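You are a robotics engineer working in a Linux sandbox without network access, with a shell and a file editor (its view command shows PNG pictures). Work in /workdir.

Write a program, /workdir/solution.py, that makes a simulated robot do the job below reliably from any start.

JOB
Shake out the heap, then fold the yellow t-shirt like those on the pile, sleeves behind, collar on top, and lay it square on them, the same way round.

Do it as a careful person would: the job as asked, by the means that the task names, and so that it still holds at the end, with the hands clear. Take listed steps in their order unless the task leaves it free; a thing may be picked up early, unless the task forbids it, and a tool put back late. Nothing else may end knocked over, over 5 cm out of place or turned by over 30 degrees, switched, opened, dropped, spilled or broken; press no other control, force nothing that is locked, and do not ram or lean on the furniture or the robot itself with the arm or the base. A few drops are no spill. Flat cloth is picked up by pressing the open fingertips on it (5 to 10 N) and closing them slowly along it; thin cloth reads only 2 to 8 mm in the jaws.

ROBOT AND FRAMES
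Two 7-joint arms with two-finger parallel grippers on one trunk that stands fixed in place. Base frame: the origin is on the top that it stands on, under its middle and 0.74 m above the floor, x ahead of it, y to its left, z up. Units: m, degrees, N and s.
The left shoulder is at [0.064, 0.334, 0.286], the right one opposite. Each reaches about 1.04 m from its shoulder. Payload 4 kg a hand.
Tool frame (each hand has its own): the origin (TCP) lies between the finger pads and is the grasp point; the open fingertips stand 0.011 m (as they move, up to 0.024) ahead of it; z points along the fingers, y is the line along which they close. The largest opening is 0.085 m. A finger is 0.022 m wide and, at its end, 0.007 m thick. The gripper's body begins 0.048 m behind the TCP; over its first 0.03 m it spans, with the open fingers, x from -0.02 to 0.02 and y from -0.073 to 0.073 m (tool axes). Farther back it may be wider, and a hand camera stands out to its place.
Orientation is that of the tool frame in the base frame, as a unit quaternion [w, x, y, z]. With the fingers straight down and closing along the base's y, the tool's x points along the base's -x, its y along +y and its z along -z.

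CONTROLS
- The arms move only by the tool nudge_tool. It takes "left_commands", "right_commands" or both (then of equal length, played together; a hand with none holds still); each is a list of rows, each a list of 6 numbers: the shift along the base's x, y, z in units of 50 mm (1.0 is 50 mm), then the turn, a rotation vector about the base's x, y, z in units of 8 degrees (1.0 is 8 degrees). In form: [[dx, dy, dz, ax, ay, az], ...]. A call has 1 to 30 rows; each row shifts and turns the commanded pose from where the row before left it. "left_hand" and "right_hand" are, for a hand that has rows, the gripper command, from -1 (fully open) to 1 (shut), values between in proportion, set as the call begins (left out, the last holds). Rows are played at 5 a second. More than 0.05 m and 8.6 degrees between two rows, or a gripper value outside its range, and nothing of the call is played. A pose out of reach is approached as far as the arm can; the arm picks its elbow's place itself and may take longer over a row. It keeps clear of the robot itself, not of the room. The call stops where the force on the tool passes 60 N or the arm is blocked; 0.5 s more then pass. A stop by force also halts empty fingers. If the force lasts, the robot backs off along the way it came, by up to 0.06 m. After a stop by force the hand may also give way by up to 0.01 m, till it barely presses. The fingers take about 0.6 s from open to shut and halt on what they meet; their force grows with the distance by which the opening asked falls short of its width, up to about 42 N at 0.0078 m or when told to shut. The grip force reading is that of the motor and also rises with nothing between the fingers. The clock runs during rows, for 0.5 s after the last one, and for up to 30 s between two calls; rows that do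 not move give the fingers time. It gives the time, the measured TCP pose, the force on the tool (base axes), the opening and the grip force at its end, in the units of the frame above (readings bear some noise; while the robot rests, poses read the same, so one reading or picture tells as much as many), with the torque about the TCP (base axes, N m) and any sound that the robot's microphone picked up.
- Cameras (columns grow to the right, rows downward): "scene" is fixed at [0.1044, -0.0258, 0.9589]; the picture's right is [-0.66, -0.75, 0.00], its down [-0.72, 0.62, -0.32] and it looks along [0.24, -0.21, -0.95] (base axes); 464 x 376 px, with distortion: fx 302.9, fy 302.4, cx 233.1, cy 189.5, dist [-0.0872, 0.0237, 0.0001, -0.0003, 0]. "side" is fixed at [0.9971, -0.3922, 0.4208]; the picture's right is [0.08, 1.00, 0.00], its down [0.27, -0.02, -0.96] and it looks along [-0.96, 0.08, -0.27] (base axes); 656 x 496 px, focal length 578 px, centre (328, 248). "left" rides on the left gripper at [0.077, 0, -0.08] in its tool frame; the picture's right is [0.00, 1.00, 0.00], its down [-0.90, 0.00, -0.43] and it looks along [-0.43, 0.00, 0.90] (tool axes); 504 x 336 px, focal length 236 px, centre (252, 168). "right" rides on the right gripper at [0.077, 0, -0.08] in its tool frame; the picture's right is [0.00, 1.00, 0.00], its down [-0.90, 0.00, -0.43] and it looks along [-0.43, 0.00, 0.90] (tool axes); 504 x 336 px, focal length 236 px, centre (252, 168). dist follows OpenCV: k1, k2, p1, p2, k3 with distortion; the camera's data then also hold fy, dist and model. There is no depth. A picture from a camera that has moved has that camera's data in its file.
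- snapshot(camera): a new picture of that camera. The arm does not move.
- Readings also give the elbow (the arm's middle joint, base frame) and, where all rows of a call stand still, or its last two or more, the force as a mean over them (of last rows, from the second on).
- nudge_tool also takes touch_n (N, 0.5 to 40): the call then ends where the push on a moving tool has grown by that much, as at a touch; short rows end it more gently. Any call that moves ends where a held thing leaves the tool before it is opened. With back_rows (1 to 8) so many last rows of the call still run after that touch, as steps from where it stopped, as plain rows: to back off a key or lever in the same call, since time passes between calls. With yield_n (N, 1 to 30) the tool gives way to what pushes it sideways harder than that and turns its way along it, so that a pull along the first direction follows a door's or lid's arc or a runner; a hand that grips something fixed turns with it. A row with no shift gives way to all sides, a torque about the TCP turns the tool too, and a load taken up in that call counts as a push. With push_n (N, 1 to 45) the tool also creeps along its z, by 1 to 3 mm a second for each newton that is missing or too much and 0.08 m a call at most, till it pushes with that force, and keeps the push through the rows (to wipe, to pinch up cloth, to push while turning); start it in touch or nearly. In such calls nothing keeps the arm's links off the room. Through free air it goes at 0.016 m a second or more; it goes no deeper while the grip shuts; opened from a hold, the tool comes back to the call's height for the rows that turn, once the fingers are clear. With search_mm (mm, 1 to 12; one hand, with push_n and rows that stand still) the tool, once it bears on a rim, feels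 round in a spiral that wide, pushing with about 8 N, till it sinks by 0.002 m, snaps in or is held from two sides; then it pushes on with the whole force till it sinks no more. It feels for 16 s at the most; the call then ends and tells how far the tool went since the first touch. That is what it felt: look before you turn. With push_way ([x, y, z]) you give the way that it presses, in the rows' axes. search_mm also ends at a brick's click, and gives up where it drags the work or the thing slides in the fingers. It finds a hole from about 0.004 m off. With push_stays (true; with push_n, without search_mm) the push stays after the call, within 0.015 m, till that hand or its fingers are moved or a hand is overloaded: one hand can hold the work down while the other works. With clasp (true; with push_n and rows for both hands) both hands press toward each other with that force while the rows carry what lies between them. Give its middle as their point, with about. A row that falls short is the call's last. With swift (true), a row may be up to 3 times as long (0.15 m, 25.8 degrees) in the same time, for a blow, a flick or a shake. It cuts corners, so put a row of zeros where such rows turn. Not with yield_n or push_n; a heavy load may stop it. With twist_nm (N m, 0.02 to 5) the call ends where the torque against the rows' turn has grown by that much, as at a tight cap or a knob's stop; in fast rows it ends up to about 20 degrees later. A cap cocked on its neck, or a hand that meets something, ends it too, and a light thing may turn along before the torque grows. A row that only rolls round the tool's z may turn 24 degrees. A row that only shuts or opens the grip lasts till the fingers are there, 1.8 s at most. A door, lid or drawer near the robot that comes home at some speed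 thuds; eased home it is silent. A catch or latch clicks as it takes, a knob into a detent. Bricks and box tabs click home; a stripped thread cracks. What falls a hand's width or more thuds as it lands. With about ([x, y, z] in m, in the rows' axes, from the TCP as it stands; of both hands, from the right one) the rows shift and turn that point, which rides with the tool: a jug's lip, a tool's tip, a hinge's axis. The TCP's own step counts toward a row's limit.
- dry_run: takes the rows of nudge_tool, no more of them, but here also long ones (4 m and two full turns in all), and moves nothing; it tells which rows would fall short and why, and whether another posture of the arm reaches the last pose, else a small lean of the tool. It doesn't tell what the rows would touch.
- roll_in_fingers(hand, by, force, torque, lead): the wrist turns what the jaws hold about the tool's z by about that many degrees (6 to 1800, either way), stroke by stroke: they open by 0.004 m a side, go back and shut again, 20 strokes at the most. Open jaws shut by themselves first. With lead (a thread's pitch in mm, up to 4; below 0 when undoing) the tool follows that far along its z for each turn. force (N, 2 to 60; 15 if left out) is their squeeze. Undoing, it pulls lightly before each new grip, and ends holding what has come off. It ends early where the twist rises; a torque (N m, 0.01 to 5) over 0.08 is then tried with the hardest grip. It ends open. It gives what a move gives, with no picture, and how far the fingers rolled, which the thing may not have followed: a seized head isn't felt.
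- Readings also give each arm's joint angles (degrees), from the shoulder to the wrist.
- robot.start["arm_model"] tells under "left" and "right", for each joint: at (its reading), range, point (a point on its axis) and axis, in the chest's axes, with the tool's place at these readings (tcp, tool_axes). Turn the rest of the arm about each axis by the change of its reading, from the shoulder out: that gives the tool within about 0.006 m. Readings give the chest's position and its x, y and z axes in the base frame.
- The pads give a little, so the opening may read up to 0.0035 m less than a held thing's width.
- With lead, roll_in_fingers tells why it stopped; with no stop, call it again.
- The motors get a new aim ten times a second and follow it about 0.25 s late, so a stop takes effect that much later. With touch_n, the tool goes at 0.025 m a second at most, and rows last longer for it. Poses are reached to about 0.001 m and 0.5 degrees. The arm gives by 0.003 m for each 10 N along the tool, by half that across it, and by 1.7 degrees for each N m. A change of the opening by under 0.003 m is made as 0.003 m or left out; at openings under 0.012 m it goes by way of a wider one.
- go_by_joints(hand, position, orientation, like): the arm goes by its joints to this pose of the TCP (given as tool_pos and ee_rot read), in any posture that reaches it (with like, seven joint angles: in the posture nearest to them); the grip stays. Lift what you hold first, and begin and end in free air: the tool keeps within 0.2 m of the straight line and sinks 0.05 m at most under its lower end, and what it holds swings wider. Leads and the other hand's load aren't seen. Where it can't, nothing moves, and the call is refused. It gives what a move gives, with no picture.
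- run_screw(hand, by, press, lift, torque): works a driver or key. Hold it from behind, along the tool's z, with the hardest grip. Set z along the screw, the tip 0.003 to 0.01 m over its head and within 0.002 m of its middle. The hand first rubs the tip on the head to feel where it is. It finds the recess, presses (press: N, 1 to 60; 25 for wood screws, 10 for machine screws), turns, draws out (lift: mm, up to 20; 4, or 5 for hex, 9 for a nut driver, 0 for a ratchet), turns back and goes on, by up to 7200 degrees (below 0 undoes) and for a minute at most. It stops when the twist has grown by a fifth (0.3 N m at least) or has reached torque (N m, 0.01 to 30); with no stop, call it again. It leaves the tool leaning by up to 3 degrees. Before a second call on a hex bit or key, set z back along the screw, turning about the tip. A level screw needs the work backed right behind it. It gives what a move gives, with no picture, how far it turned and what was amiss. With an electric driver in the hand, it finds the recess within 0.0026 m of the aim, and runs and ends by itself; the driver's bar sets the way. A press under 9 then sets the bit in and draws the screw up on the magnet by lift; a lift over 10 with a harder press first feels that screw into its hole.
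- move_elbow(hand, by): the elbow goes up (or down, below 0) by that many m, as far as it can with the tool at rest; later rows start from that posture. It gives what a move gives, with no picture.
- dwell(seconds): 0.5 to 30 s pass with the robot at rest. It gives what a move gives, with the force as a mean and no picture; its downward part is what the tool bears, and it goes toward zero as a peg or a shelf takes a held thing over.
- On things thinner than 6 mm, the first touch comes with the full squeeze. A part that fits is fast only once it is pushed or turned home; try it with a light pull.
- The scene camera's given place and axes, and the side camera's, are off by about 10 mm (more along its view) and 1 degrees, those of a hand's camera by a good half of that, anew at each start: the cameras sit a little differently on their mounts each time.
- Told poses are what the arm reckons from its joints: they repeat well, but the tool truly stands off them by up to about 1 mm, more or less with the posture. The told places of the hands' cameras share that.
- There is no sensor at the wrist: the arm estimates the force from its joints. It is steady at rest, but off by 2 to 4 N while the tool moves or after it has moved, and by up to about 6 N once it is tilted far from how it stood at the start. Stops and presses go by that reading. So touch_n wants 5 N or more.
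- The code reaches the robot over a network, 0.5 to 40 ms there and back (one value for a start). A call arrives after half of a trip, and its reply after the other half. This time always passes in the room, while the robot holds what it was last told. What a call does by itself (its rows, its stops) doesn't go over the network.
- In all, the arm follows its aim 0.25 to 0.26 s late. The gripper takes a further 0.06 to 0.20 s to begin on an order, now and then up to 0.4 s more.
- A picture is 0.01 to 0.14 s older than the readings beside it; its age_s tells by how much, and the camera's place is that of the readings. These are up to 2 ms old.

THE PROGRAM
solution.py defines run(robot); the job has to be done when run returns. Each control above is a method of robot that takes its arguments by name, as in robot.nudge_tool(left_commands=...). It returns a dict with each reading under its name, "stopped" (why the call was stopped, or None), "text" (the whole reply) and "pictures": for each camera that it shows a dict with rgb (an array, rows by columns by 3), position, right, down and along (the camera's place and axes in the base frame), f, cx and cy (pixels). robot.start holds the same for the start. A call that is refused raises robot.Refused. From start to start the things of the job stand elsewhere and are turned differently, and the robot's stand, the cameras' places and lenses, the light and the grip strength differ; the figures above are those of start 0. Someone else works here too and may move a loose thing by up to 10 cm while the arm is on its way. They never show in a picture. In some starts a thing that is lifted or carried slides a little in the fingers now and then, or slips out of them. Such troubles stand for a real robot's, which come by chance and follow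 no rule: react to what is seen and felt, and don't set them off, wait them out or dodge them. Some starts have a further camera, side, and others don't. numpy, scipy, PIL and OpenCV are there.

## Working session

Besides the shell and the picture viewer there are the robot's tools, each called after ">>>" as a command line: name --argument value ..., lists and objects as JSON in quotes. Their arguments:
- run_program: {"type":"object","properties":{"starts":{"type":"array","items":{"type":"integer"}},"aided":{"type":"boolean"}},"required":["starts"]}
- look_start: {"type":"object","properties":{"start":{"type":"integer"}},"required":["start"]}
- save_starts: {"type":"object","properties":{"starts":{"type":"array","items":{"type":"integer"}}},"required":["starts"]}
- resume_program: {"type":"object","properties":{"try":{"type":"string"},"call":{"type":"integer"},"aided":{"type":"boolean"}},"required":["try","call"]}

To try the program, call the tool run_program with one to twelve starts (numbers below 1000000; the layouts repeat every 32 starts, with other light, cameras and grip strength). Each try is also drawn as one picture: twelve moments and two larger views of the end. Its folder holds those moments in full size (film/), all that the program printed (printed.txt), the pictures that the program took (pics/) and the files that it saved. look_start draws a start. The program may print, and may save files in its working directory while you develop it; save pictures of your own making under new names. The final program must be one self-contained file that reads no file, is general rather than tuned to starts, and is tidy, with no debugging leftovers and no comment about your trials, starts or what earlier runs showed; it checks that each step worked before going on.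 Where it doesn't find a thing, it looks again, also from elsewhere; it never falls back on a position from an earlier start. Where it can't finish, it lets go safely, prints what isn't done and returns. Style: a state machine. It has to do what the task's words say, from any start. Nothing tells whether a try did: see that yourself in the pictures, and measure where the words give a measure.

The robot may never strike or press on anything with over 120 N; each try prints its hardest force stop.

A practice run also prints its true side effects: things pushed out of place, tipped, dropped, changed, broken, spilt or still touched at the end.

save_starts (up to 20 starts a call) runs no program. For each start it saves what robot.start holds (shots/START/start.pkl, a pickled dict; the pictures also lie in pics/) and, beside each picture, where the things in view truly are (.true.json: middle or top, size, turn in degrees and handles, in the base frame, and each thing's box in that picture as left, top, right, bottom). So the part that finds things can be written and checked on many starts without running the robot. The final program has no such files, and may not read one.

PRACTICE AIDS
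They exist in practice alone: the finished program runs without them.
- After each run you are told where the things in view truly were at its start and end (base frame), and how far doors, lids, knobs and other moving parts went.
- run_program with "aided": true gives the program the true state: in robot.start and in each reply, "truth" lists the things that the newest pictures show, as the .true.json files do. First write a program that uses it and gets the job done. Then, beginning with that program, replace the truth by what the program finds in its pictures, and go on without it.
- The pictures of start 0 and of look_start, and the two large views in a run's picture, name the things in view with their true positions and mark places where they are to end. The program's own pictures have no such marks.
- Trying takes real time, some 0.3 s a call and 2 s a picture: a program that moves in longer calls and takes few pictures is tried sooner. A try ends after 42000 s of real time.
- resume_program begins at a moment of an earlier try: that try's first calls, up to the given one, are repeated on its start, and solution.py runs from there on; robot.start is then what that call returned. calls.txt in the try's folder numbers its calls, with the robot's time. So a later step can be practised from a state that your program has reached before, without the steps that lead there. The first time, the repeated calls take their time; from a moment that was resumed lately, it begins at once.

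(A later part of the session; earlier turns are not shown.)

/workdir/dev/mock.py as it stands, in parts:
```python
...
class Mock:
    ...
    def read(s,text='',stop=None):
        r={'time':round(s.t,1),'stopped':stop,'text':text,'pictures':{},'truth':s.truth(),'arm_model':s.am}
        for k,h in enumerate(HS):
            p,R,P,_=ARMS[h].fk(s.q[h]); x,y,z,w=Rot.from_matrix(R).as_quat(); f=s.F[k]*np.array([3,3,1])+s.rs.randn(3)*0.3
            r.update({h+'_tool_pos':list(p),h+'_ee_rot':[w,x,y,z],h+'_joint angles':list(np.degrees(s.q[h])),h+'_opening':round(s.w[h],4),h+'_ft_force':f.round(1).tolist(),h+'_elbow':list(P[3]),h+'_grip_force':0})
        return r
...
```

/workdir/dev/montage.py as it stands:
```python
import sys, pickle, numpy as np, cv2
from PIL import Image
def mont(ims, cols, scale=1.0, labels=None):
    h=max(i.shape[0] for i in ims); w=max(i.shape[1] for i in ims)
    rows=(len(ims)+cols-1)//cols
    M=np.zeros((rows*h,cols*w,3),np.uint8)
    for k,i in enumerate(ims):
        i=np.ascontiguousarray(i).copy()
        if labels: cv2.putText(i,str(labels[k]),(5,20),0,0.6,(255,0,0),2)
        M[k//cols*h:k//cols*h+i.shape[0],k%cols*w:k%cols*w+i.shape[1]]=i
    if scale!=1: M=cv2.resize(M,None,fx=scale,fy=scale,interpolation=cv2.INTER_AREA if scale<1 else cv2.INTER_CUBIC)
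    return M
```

View /workdir/runs/m/film.png

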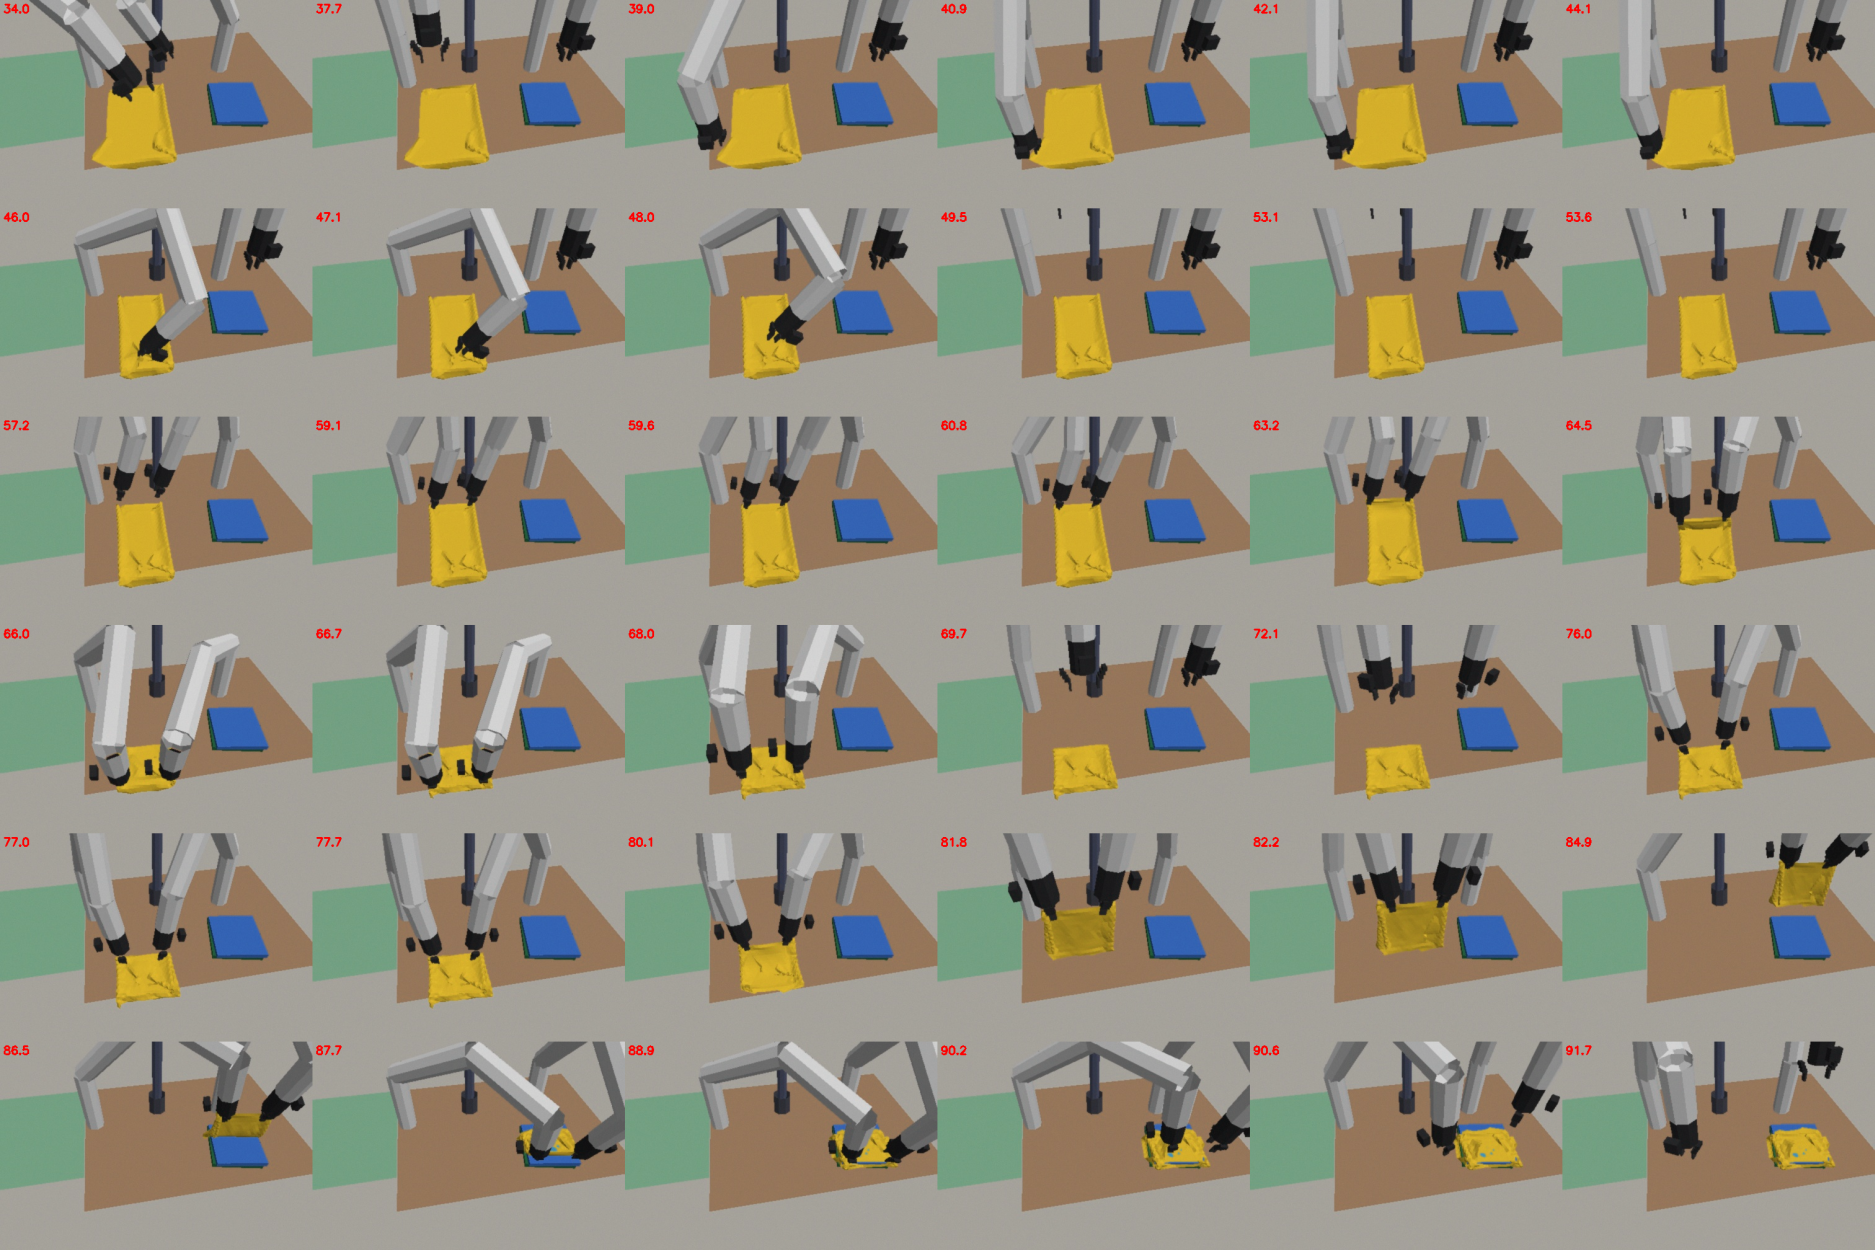

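```bash
cd /workdir; sed -n '/STAGE 4/,/STAGE 5/p' runs/m/log.txt | head -70; cat dev/clear.py; cat dev/kin.py
```

```text
STAGE 4
22 move t 53.6 real 4 stop None
      l [0.36, 0.3, 0.3] [0.0, 0.0, 0.0] 0.024 [-0.4, 0.4, -0.5] [43, -1, 38, 109, 1, 72, -6]
      r [0.3, -0.12, 0.5] [-0.0, 11.0, 0.0] 0.085 [0.1, -0.2, -0.3] [-93, 3, -141, 74, 10, 100, -45]
      # 
23 elbow t 54.6 real 4 stop None
      l [0.36, 0.3, 0.3] [0.0, 0.0, 0.0] 0.024 [-0.0, 0.1, -0.2] [43, -1, 38, 109, 1, 72, -6]
      r [0.3, -0.12, 0.5] [-0.0, 11.0, 0.0] 0.085 [0.1, -0.1, 0.5] [-93, 3, -141, 74, 10, 100, -45]
      # 
24 elbow t 55.6 real 4 stop None
      l [0.36, 0.3, 0.3] [0.0, 0.0, 0.0] 0.024 [-0.1, 0.1, -0.1] [43, -1, 38, 109, 1, 72, -6]
      r [0.3, -0.12, 0.5] [-0.0, 11.0, 0.0] 0.085 [0.3, -0.1, -0.2] [-93, 3, -141, 74, 10, 100, -45]
      # 
25 snap right strip
      truth [[0.139, -0.231, 0.001], [0.191, -0.022, 0.027], [0.535, -0.132, 0.018], [0.511, -0.18, 0.001]] [0.557, -0.153, -0.052] 0 0.027
26 snap side strip
      truth [[0.139, -0.231, 0.001], [0.191, -0.022, 0.027], [0.535, -0.132, 0.018], [0.511, -0.18, 0.001]] [0.557, -0.153, -0.052] 0 0.027
edges [ 0.14  -0.121] -3.9 len 0.415 [[-0.112, 0.114], [-0.112, 0.113], [-0.113, 0.112], [-0.108, 0.11], [-0.11, 0.109], [-0.109, 0.11], [-0.108, 0.109], [-0.108, 0.107], [-0.107, 0.108], [-0.108, 0.107], [-0.105, 0.099], None]
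27 hover t 57.7 real 4 stop None
      l [0.153, -0.025, 0.087] [-94.0, -1.0, -18.0] 0.04 [-0.6, -0.1, -0.3] [63, 23, -7, 136, -43, 7, 67]
      r [0.141, -0.205, 0.087] [-94.0, -1.0, -18.0] 0.04 [-0.2, -0.0, 0.2] [-95, -22, -151, 142, -3, 34, -148]
      # OWNBASE right
28 elbow t 58.7 real 4 stop None
      l [0.153, -0.025, 0.087] [-94.0, -1.0, -18.0] 0.04 [-0.0, -0.1, 0.3] [63, 23, -7, 136, -43, 7, 67]
      r [0.141, -0.205, 0.087] [-94.0, -1.0, -18.0] 0.04 [0.2, 0.2, 0.3] [-114, -20, -175, 143, 10, 34, -165]
      # OWNBASE right
29 snap left hover
      truth [[0.139, -0.231, 0.001], [0.191, -0.022, 0.027], [0.535, -0.132, 0.018], [0.511, -0.18, 0.001]] [0.557, -0.153, -0.052] 0 0.027
30 snap right hover
      truth [[0.139, -0.231, 0.001], [0.191, -0.022, 0.027], [0.535, -0.132, 0.018], [0.511, -0.18, 0.001]] [0.557, -0.153, -0.052] 0 0.027
31 approach t 59.6 real 5 stop None
      l [0.153, -0.025, 0.033] [-94.0, -1.0, -18.0] 0.04 [-0.1, 0.2, -0.2] [49, 37, -26, 137, -45, -11, 71]
      r [0.141, -0.204, 0.033] [-94.0, -1.0, -18.0] 0.04 [-0.1, -0.5, -0.1] [-108, -32, -168, 145, 4, 20, -158]
      # OWNBASE right
32 press t 60.8 real 5 stop None
      l [0.153, -0.028, 0.024] [-94.0, -1.0, -18.0] 0.04 [-0.4, -0.4, -0.3] [49, 39, -28, 137, -45, -13, 71]
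      r [0.141, -0.207, 0.024] [-94.0, -1.0, -18.0] 0.04 [0.6, -0.4, 0.3] [-93, -38, -147, 145, -31, 22, -120]
      # OWNBASE right
      # POLE right
33 grip t 62.8 real 6 stop None
      l [0.153, -0.028, 0.024] [-94.0, -1.0, -18.0] 0.0036 [0.6, -0.5, 0.3] [49, 39, -28, 137, -45, -13, 71]
      r [0.141, -0.207, 0.024] [-94.0, -1.0, -18.0] 0.0054 [0.6, 0.1, 0.0] [-93, -38, -146, 145, -32, 22, -119]
      # OWNBASE right
      # POLE right
34 snap left pinched
      truth [[0.14, -0.225, 0.01], [0.186, -0.014, 0.019], [0.505, -0.133, 0.02], [0.494, -0.18, 0.002]] [0.559, -0.153, -0.036] 0 0.033
35 snap right pinched
      truth [[0.14, -0.225, 0.01], [0.186, -0.014, 0.019], [0.505, -0.133, 0.02], [0.494, -0.18, 0.002]] [0.559, -0.153, -0.036] 0 0.033
36 move t 64.5 real 7 stop None
      l [0.366, -0.045, 0.134] [-94.0, -0.0, -5.0] 0.0036 [-0.3, -1.0, -0.2] [66, 33, 26, 98, -24, 50, 65]
      r [0.354, -0.225, 0.134] [-94.0, -0.0, -5.0] 0.0054 [-0.0, 0.6, 0.1] [-123, -24, -132, 123, -18, 44, -92]
      # 
37 snap left mid
      truth [[0.352, -0.24, 0.117], [0.358, -0.036, 0.095], [0.507, -0.134, 0.02], [0.493, -0.181, 0.001]] [0.558, -0.153, -0.036] 0 0.152
38 snap side mid
      truth [[0.352, -0.24, 0.117], [0.358, -0.036, 0.095], [0.507, -0.134, 0.02], [0.493, -0.181, 0.001]] [0.558, -0.153, -0.036] 0 0.152
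39 move t 66.0 real 9 stop None
      l [0.557, -0.06, 0.058] [-94.0, -15.0, 1.0] 0.0036 [0.0, -0.9, 0.4] [40, 70, 23, 35, -28, 91, 67]
      r [0.544, -0.24, 0.058] [-94.0, -15.0, 1.0] 0.0054 [-0.1, 0.5, -0.2] [-156, -55, -145, 77, -30, 73, -79]
      # 
40 snap side half
      truth [[0.54, -0.253, 0.04], [0.529, -0.058, 0.029], [0.524, -0.135, 0.014], [0.488, -0.18, 0.001]] [0.557, -0.153, -0.038] 0 0.076
41 grip t 66.7 real 10 stop None
      l [0.557, -0.06, 0.058] [-94.0, -15.0, 1.0] 0.024 [-0.3, -0.3, -0.2] [40, 70, 23, 35, -28, 91, 67]
      r [0.544, -0.24, 0.058] [-94.0, -15.0, 1.0] 0.024 [0.3, -0.3, -0.0] [-156, -55, -145, 77, -30, 73, -79]
      # 
42 clear t 68.0 real 11 stop None
      l [0.585, -0.062, 0.164] [-94.0, 0.0, -0.0] 0.024 [0.5, 0.2, -0.1] [46, 56, 27, 45, -23, 82, 67]
      r [0.573, -0.242, 0.164] [-94.0, 0.0, 0.0] 0.024 [-0.4, -0.2, 0.6] [-150, -41, -140, 83, -27, 66, -80]
      # 
import sys; sys.path.insert(0,'/workdir/dev')
from kin import *
def chain(h,q):
    x,R,P,A=ARMS[h].fk(q)
    z=R[:,2]
    b=np.r_[P[0][:2],0.0]; sh=np.r_[P[0][:2],0.286]
    pts=[b,sh,P[3],P[5],x-0.15*z,x]
    return pts,x,R
def samp(pts,n=12): return np.array([a+(b-a)*t for a,b in zip(pts,pts[1:]) for t in np.linspace(0,1,n)])
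NM=['base','upper','fore','wrist','grip']
def clearance(ql,qr):
    a,_,_=chain('left',ql); b,_,_=chain('right',qr); A,B=samp(a),samp(b)
    D=np.linalg.norm(A[:,None]-B[None],axis=2); i,j=np.unravel_index(D.argmin(),D.shape)
    return D.min(),NM[i//12],NM[j//12]
if __name__=='__main__':
    import re,glob
    for h in ARMS: print(h,np.round(ARMS[h].fk(ARMS[h].q0)[2],3).tolist(),np.round(ARMS[h].tcp,3),np.degrees(ARMS[h].lim).round().tolist())
    for f in sorted(glob.glob('/workdir/runs/006*/log.txt')):
        L=open(f).read().split('\n'); print(f)
        for i,l in enumerate(L):
            if l.startswith('      l ['):
                q=[np.radians(eval(x[x.rindex('['):])) for x in (l,L[i+1])]
                d=clearance(*q)
                if d[0]<0.25: print('  ',L[i-1][:30],np.round(d[0],3),d[1:],l[8:32],L[i+1][8:32],[x for x in L[i+2:i+4] if '#' in x])
import pickle, numpy as np
from scipy.spatial.transform import Rotation as Rot
AM=pickle.load(open('/workdir/shots/0/start.pkl','rb'))['arm_model']
CH=np.array([0,0,0.2859])
R0 = Rot.from_quat([1, 0, 0, 0])
def orient(yaw, tx, ty):
    return Rot.from_rotvec([ty, -tx, 0], degrees=True) * Rot.from_euler("z", yaw, degrees=True) * R0
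def rodr(a,t):
    K=np.array([[0,-a[2],a[1]],[a[2],0,-a[0]],[-a[1],a[0],0]])
    return np.eye(3)+np.sin(t)*K+(1-np.cos(t))*K@K
class Arm:
    def __init__(s,h):
        m=AM[h]; s.q0=np.radians(m['at']); s.lim=np.radians(m['range']); s.pt=np.array(m['point'])+CH
        s.ax=np.array(m['axis']); s.ax/=np.linalg.norm(s.ax,axis=1)[:,None]
        s.tcp=np.array(m['tcp'])+CH; s.R=Rot.from_matrix(np.array(m['tool_axes']).T).as_matrix()
    def fk(s,q):
        R=np.eye(3); t=np.zeros(3); P=[];A=[]
        for i in range(7):
            P.append(R@s.pt[i]+t); A.append(R@s.ax[i])
            r=rodr(s.ax[i],q[i]-s.q0[i]); t=t+R@(s.pt[i]-r@s.pt[i]); R=R@r
        return R@s.tcp+t,R@s.R,np.array(P),np.array(A)
    def step(s,q,p,R,ref=None,k=0.0,w=None,iters=4,damp=1e-4):
        for _ in range(iters):
            x,Q,P,A=s.fk(q)
            e=np.r_[p-x,0.3*Rot.from_matrix(R@Q.T).as_rotvec()]
            J=np.r_[np.cross(A,x-P).T,0.3*A.T]
            W=np.ones(7) if w is None else np.array(w,float)
            for _ in range(3):
                Jp=(W[:,None]*J.T)@np.linalg.inv((J*W)@J.T+damp*np.eye(6))
                dq=Jp@e
                if ref is not None: dq+=(np.eye(7)-Jp@J)@(k*(ref-q)*(W>0))
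                bad=((q+dq<s.lim[:,0])|(q+dq>s.lim[:,1]))&(W>0)&((q<=s.lim[:,0]+1e-6)|(q>=s.lim[:,1]-1e-6))
                if not bad.any(): break
                W=W*~bad
            dq*=min(1,0.3/max(1e-9,np.abs(dq).max()))
            q=np.clip(q+dq,s.lim[:,0],s.lim[:,1])
        return q
ARMS={h:Arm(h) for h in('left','right')}
```

```bash
cd /workdir; cat dev/base.py dev/exp7.py > solution.py; python3 -c "import ast;ast.parse(open('solution.py').read())"
```

```text
(no output)
```

>>> resume_program --try "006_start2" --call 45 --aided true

```text
start 2: the program ran to its end; ended at 187 s after 114 calls; force stops 0; side effects: none; picture: runs/009_start2/film.png
truly, at the start (base frame, m): yellow t-shirt middle [0.325, -0.164, 0.037], its own corners (two of the hem, then the upper outer ends) [[0.337, -0.232, 0.002], [0.307, -0.188, 0.002], [0.315, -0.054, 0.001], [0.388, -0.178, 0.005]], the middle of its top edge [0.331, -0.13, 0.058], 16% lying open; blue plug middle [0.345, -0.614, 0.006], turned 90.0 degrees; red plug middle [0.307, -0.626, 0.006], turned 90.0 degrees; yellow plug middle [0.269, -0.614, 0.006], turned 90.0 degrees; brown plug middle [0.231, -0.626, 0.006], turned 90.0 degrees; green plug middle [0.193, -0.602, 0.006], turned 90.0 degrees
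truly, at the end (base frame, m): yellow t-shirt middle [0.345, 0.294, 0.045], its own corners (two of the hem, then the upper outer ends) [[0.238, 0.191, 0.028], [0.307, 0.407, 0.044], [0.307, 0.425, 0.016], [0.309, 0.269, 0.057]], the middle of its top edge [0.214, 0.312, 0.022], 38% lying open; folded blue t-shirt middle [0.344, 0.289, 0.031], turned 72.0 degrees; folded green t-shirt middle [0.334, 0.288, 0.01], turned 69.0 degrees
```

```bash
cd /workdir; grep -v '^   ' runs/009_start2/log.txt; cat runs/009_start2/printed.txt | head
```

```text
STAGE 0
1 move t 60.2 real 109 stop None
2 snap side tips
3 grip t 61.8 real 159 stop None
4 clear t 63.1 real 173 stop None
STAGE 1
5 snap side tips
6 hover t 65.8 real 183 stop None
7 elbow t 68.7 real 190 stop None
8 elbow t 70.0 real 194 stop None
9 snap left hover
10 snap right hover
11 approach t 71.2 real 209 stop None
12 press t 72.5 real 239 stop None
13 grip t 74.6 real 297 stop None
14 snap left pinched
15 snap right pinched
16 move t 76.5 real 361 stop None
17 snap side hemhold
18 move t 80.7 real 493 stop None
19 snap side draped
20 snap left draped
21 grip t 82.6 real 545 stop None
22 clear t 83.5 real 565 stop None
STAGE 2
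23 move t 87.2 real 594 stop None
24 snap right flat
25 snap side flat
edges [ 0.133 -0.104] -5.7 len 0.448 [[-0.171, 0.166], [-0.177, 0.174], [-0.175, 0.178], [-0.178, 0.176], [-0.176, 0.176], [-0.177, 0.174], [-0.178, 0.176], [-0.199, 0.197], [-0.219, 0.225], [-0.228, 0.239], [-0.212, 0.23], [-0.129, -0.109]]
left 0.17122390340206242 0.23985999705724642 0.37664811251075386
26 hover t 90.2 real 605 stop None
27 snap left hover
28 snap right hover
29 approach t 91.3 real 624 stop None
30 press t 92.4 real 656 stop None
31 grip t 93.5 real 692 stop None
32 snap left pinched
33 snap right pinched
34 move t 96.5 real 788 stop None
35 snap side fold
36 snap left fold
37 grip t 97.4 real 817 stop None
38 clear t 98.7 real 848 stop None
STAGE 3
39 move t 102.0 real 866 stop None
40 elbow t 102.8 real 868 stop None
41 snap right left
42 snap side left
edges [ 0.129 -0.12 ] -6.6 len 0.45 [[-0.142, 0.144], [-0.148, 0.147], [-0.147, 0.149], [-0.149, 0.148], [-0.148, 0.148], [-0.149, 0.147], [-0.149, 0.15], [-0.17, 0.15], [-0.19, 0.149], [-0.199, 0.149], [-0.185, 0.146], [-0.104, -0.059]]
right 0.22521405087391516 0.3732053296400542 [ 0.13326261 -0.09197061] -7.008788666276654
43 hover t 104.8 real 875 stop None
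44 elbow t 106.7 real 881 stop None
45 snap right hover
46 approach t 107.6 real 895 stop None
47 press t 108.8 real 928 stop None
48 grip t 109.9 real 960 stop None
49 snap right pinched
50 move t 112.6 real 1043 stop None
51 snap side fold
52 grip t 113.7 real 1073 stop None
53 clear t 115.0 real 1084 stop None
54 move t 117.5 real 1090 stop None
55 snap right sleeve
56 snap side sleeve
edges [ 0.13  -0.106] -4.1 len 0.451 [[-0.132, 0.129], [-0.131, 0.132], [-0.128, 0.129], [-0.129, 0.128], [-0.126, 0.127], [-0.125, 0.125], [-0.124, 0.12], [-0.126, 0.119], [-0.128, 0.12], [-0.13, 0.117], [-0.133, 0.114], [-0.124, 0.101]]
corner -0.111683539627656 0.0025808676060875 [ 0.12  -0.221  0.006]
57 hover t 120.5 real 1101 stop None
58 snap right hover
59 approach t 121.4 real 1113 stop None
60 press t 122.5 real 1139 stop None
61 grip t 123.7 real 1169 stop None
62 snap right pinched
63 move t 127.1 real 1276 stop None
64 snap side fold
65 grip t 128.3 real 1314 stop None
66 clear t 129.7 real 1345 stop None
STAGE 4
67 move t 131.4 real 1350 stop None
68 elbow t 132.2 real 1352 stop None
69 snap right strip
70 snap side strip
edges [ 0.117 -0.121] -4.4 len 0.459 [[-0.101, 0.108], [-0.105, 0.111], [-0.113, 0.112], [-0.114, 0.117], [-0.123, 0.118], [-0.123, 0.119], [-0.122, 0.121], [-0.121, 0.122], [-0.12, 0.125], [-0.121, 0.124], [-0.12, 0.124], [-0.117, 0.118]]
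71 hover t 134.9 real 1362 stop None
72 elbow t 138.3 real 1372 stop None
73 snap left hover
74 snap right hover
75 approach t 140.1 real 1404 stop None
76 press t 141.2 real 1433 stop None
77 grip t 142.7 real 1480 stop None
78 snap left pinched
79 snap right pinched
80 move t 145.2 real 1558 stop None
81 snap left mid
82 snap side mid
83 move t 147.1 real 1620 stop None
84 snap side half
85 grip t 148.8 real 1664 stop None
86 clear t 150.3 real 1693 stop None
STAGE 5
87 move t 153.1 real 1701 stop None
88 elbow t 153.9 real 1703 stop None
89 snap right packet
90 snap side packet
rect [ 0.4516134  -0.14604567] -0.5672683715820312 [-0.12705318 -0.12669711] [0.12580606 0.12584568]
91 hover t 158.2 real 1716 stop None
92 elbow t 160.0 real 1722 stop None
93 elbow t 162.2 real 1728 stop None
94 snap left hover
95 snap right hover
96 approach t 163.2 real 1743 stop None
97 press t 164.3 real 1774 stop None
98 grip t 169.8 real 1975 stop None
99 snap left pinched
100 snap right pinched
101 move t 172.8 real 2067 stop None
102 snap side lifted
103 move t 176.7 real 2183 stop None
104 snap side over
105 snap scene over
106 move t 180.9 real 2325 stop None
107 snap scene placed
108 snap side placed
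109 grip t 182.1 real 2364 stop None
110 clear t 183.6 real 2395 stop None
111 move t 186.8 real 2402 stop None
112 snap left end
113 snap scene end
114 snap side end
```

View /workdir/runs/009_start2/film.png

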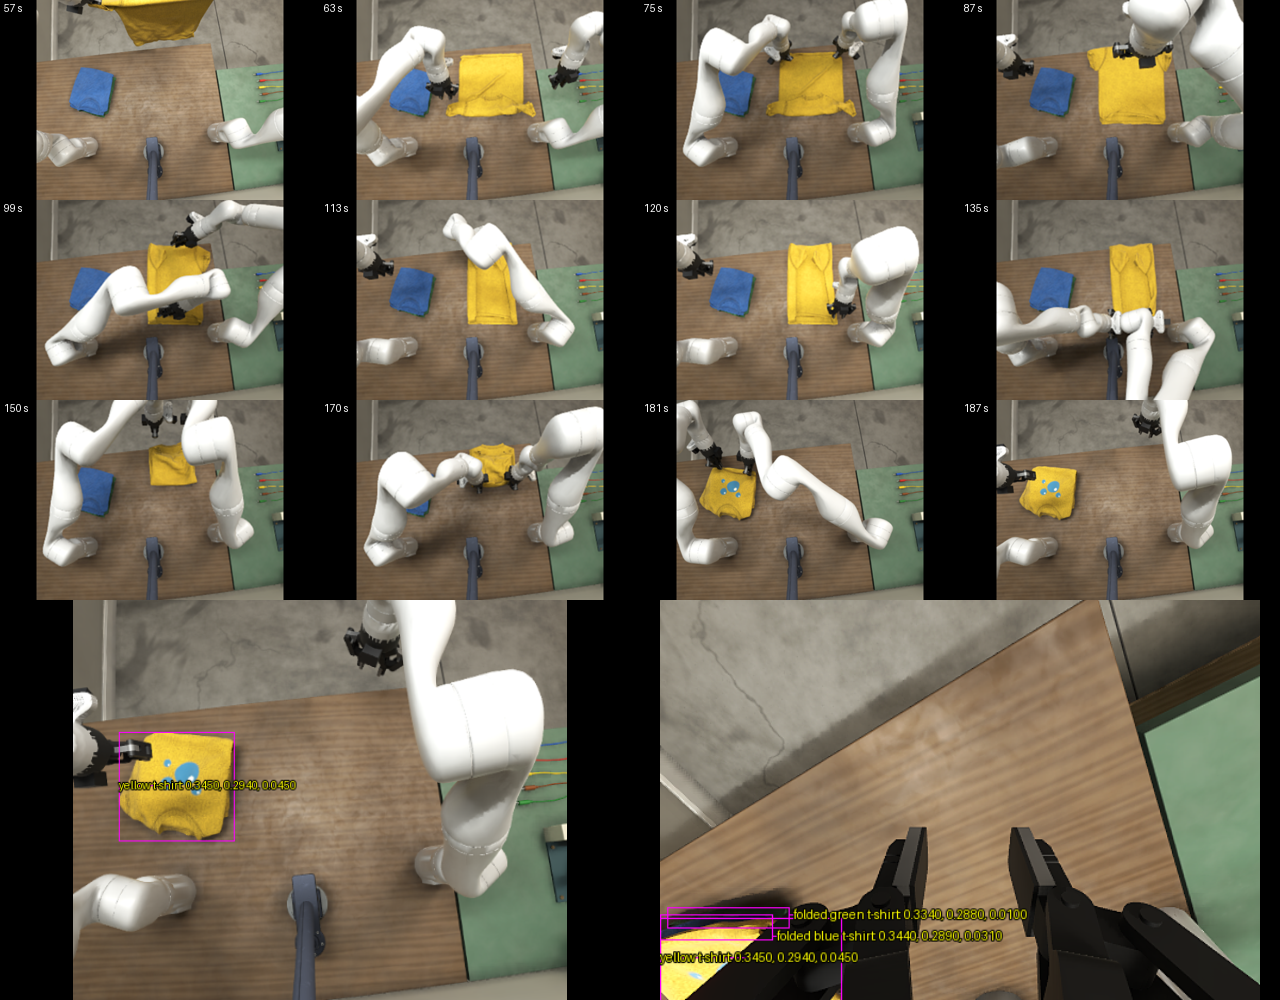

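```bash
cd /workdir; cat dev/ort.py; cat dev/show.py; python3 - <<'E'
import pickle
L=pickle.load(open('runs/009_start2/log.pkl','rb'))
for i,l in enumerate(L): print(i,l[0],l[1],l[4]['time'])
E
```

```text
import sys,pickle,numpy as np,cv2
sys.path.insert(0,'/workdir/dev')
from montage import *
# ort.py cols ppm x0 x1 y0 y1 run:idx,...
cols,ppm=int(sys.argv[1]),float(sys.argv[2]); x0,x1,y0,y1=map(float,sys.argv[3:7]); ims=[];lab=[]
for a in sys.argv[7:]:
    run,_,sel=a.partition(':'); L=pickle.load(open(f'/workdir/runs/{run}/log.pkl','rb'))
    idx=[int(i) for i in sel.split(',')] if sel[0] in '-0123456789' else [i for i,l in enumerate(L) if l[1] in('left','right') and l[0] in sel.split(',')]
    for i in idx:
        pic=L[i][2]; y,x=np.meshgrid(np.arange(y1,y0,-1/ppm),np.arange(x1,x0,-1/ppm))
        z=0.045 if L[i][0] in('end','pile') else 0.008
        d=np.stack([x,y,np.full_like(x,z)],-1)-pic['position']; w=np.maximum(d@pic['along'],1e-3)
        im=cv2.remap(pic['rgb'],(pic['cx']+pic['f']*(d@pic['right'])/w).astype(np.float32),(pic['cy']+pic['f']*(d@pic['down'])/w).astype(np.float32),cv2.INTER_CUBIC)
        px=lambda p:(int((y1-p[1])*ppm),int((x1-p[0])*ppm))
        for gx in np.arange(-0.2,0.8,0.05):
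            for gy in np.arange(-0.7,0.7,0.05): cv2.circle(im,px((gx,gy)),2 if round(gx*20)%2==0 and round(gy*20)%2==0 else 1,(0,0,255),-1)
        for t in L[i][3] or []:
            if 'own_corners' in t:
                for p in t['own_corners']+[t['neck']]: cv2.circle(im,px(p),4,(255,0,0),1)
        ims.append(im); lab.append(f'{run[-3:]} {i} {L[i][0]}')
Image.fromarray(mont(ims,cols,1,lab)).save('/workdir/view/a.png')
import sys,glob; sys.path.insert(0,'/workdir/dev')
from montage import *
# usage: show.py out cols scale run:idx,idx ...
out,cols,scale=sys.argv[1],int(sys.argv[2]),float(sys.argv[3]); ims=[];lab=[]
for a in sys.argv[4:]:
    run,_,sel=a.partition(':'); L=pickle.load(open(glob.glob(f'/workdir/runs/{run}')[0]+'/log.pkl','rb'))
    if sel and sel[0] in '-0123456789': idx=[int(i) for i in sel.split(',')]
    else: idx=[i for i,l in enumerate(L) if not sel or any(x in l[0]+' '+l[1] for x in sel.split(','))]
    for i in idx:
        im=L[i][2]['rgb']; ims.append(cv2.resize(im,None,fx=504/im.shape[1],fy=504/im.shape[1],interpolation=cv2.INTER_AREA)); lab.append(f'{run[-2:]} {i} {L[i][0]}')
Image.fromarray(mont(ims,cols,scale,lab)).save(f'/workdir/view/{out}.png')
0 tips side 60.2
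1 tips side 63.1
2 hover left 70.0
3 hover right 70.0
4 pinched left 74.6
5 pinched right 74.6
6 hemhold side 76.5
7 draped side 80.7
8 draped left 80.7
9 flat right 87.2
10 flat side 87.2
11 hover left 90.2
12 hover right 90.2
13 pinched left 93.5
14 pinched right 93.5
15 fold side 96.5
16 fold left 96.5
17 left right 102.8
18 left side 102.8
19 hover right 106.7
20 pinched right 109.9
21 fold side 112.6
22 sleeve right 117.5
23 sleeve side 117.5
24 hover right 120.5
25 pinched right 123.7
26 fold side 127.1
27 strip right 132.2
28 strip side 132.2
29 hover left 138.3
30 hover right 138.3
31 pinched left 142.7
32 pinched right 142.7
33 mid left 145.2
34 mid side 145.2
35 half side 147.1
36 packet right 153.9
37 packet side 153.9
38 hover left 162.2
39 hover right 162.2
40 pinched left 169.8
41 pinched right 169.8
42 lifted side 172.8
43 over side 176.7
44 over scene 176.7
45 placed scene 180.9
46 placed side 180.9
47 end left 186.8
48 end scene 186.8
49 end side 186.8
```

```bash
cd /workdir; python3 dev/ort.py 3 1000 0.05 0.62 -0.4 0.2 009_start2:9,17,22,27,36; cp view/a.png view/b.png; python3 dev/ort.py 1 2000 0.15 0.53 0.1 0.48 009_start2:47; cp view/a.png view/c.png; python3 dev/show.py a 4 1 009_start2:6,7,15,21,26,34,35,37,42,43,46,49
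```

```text
(no output)
```

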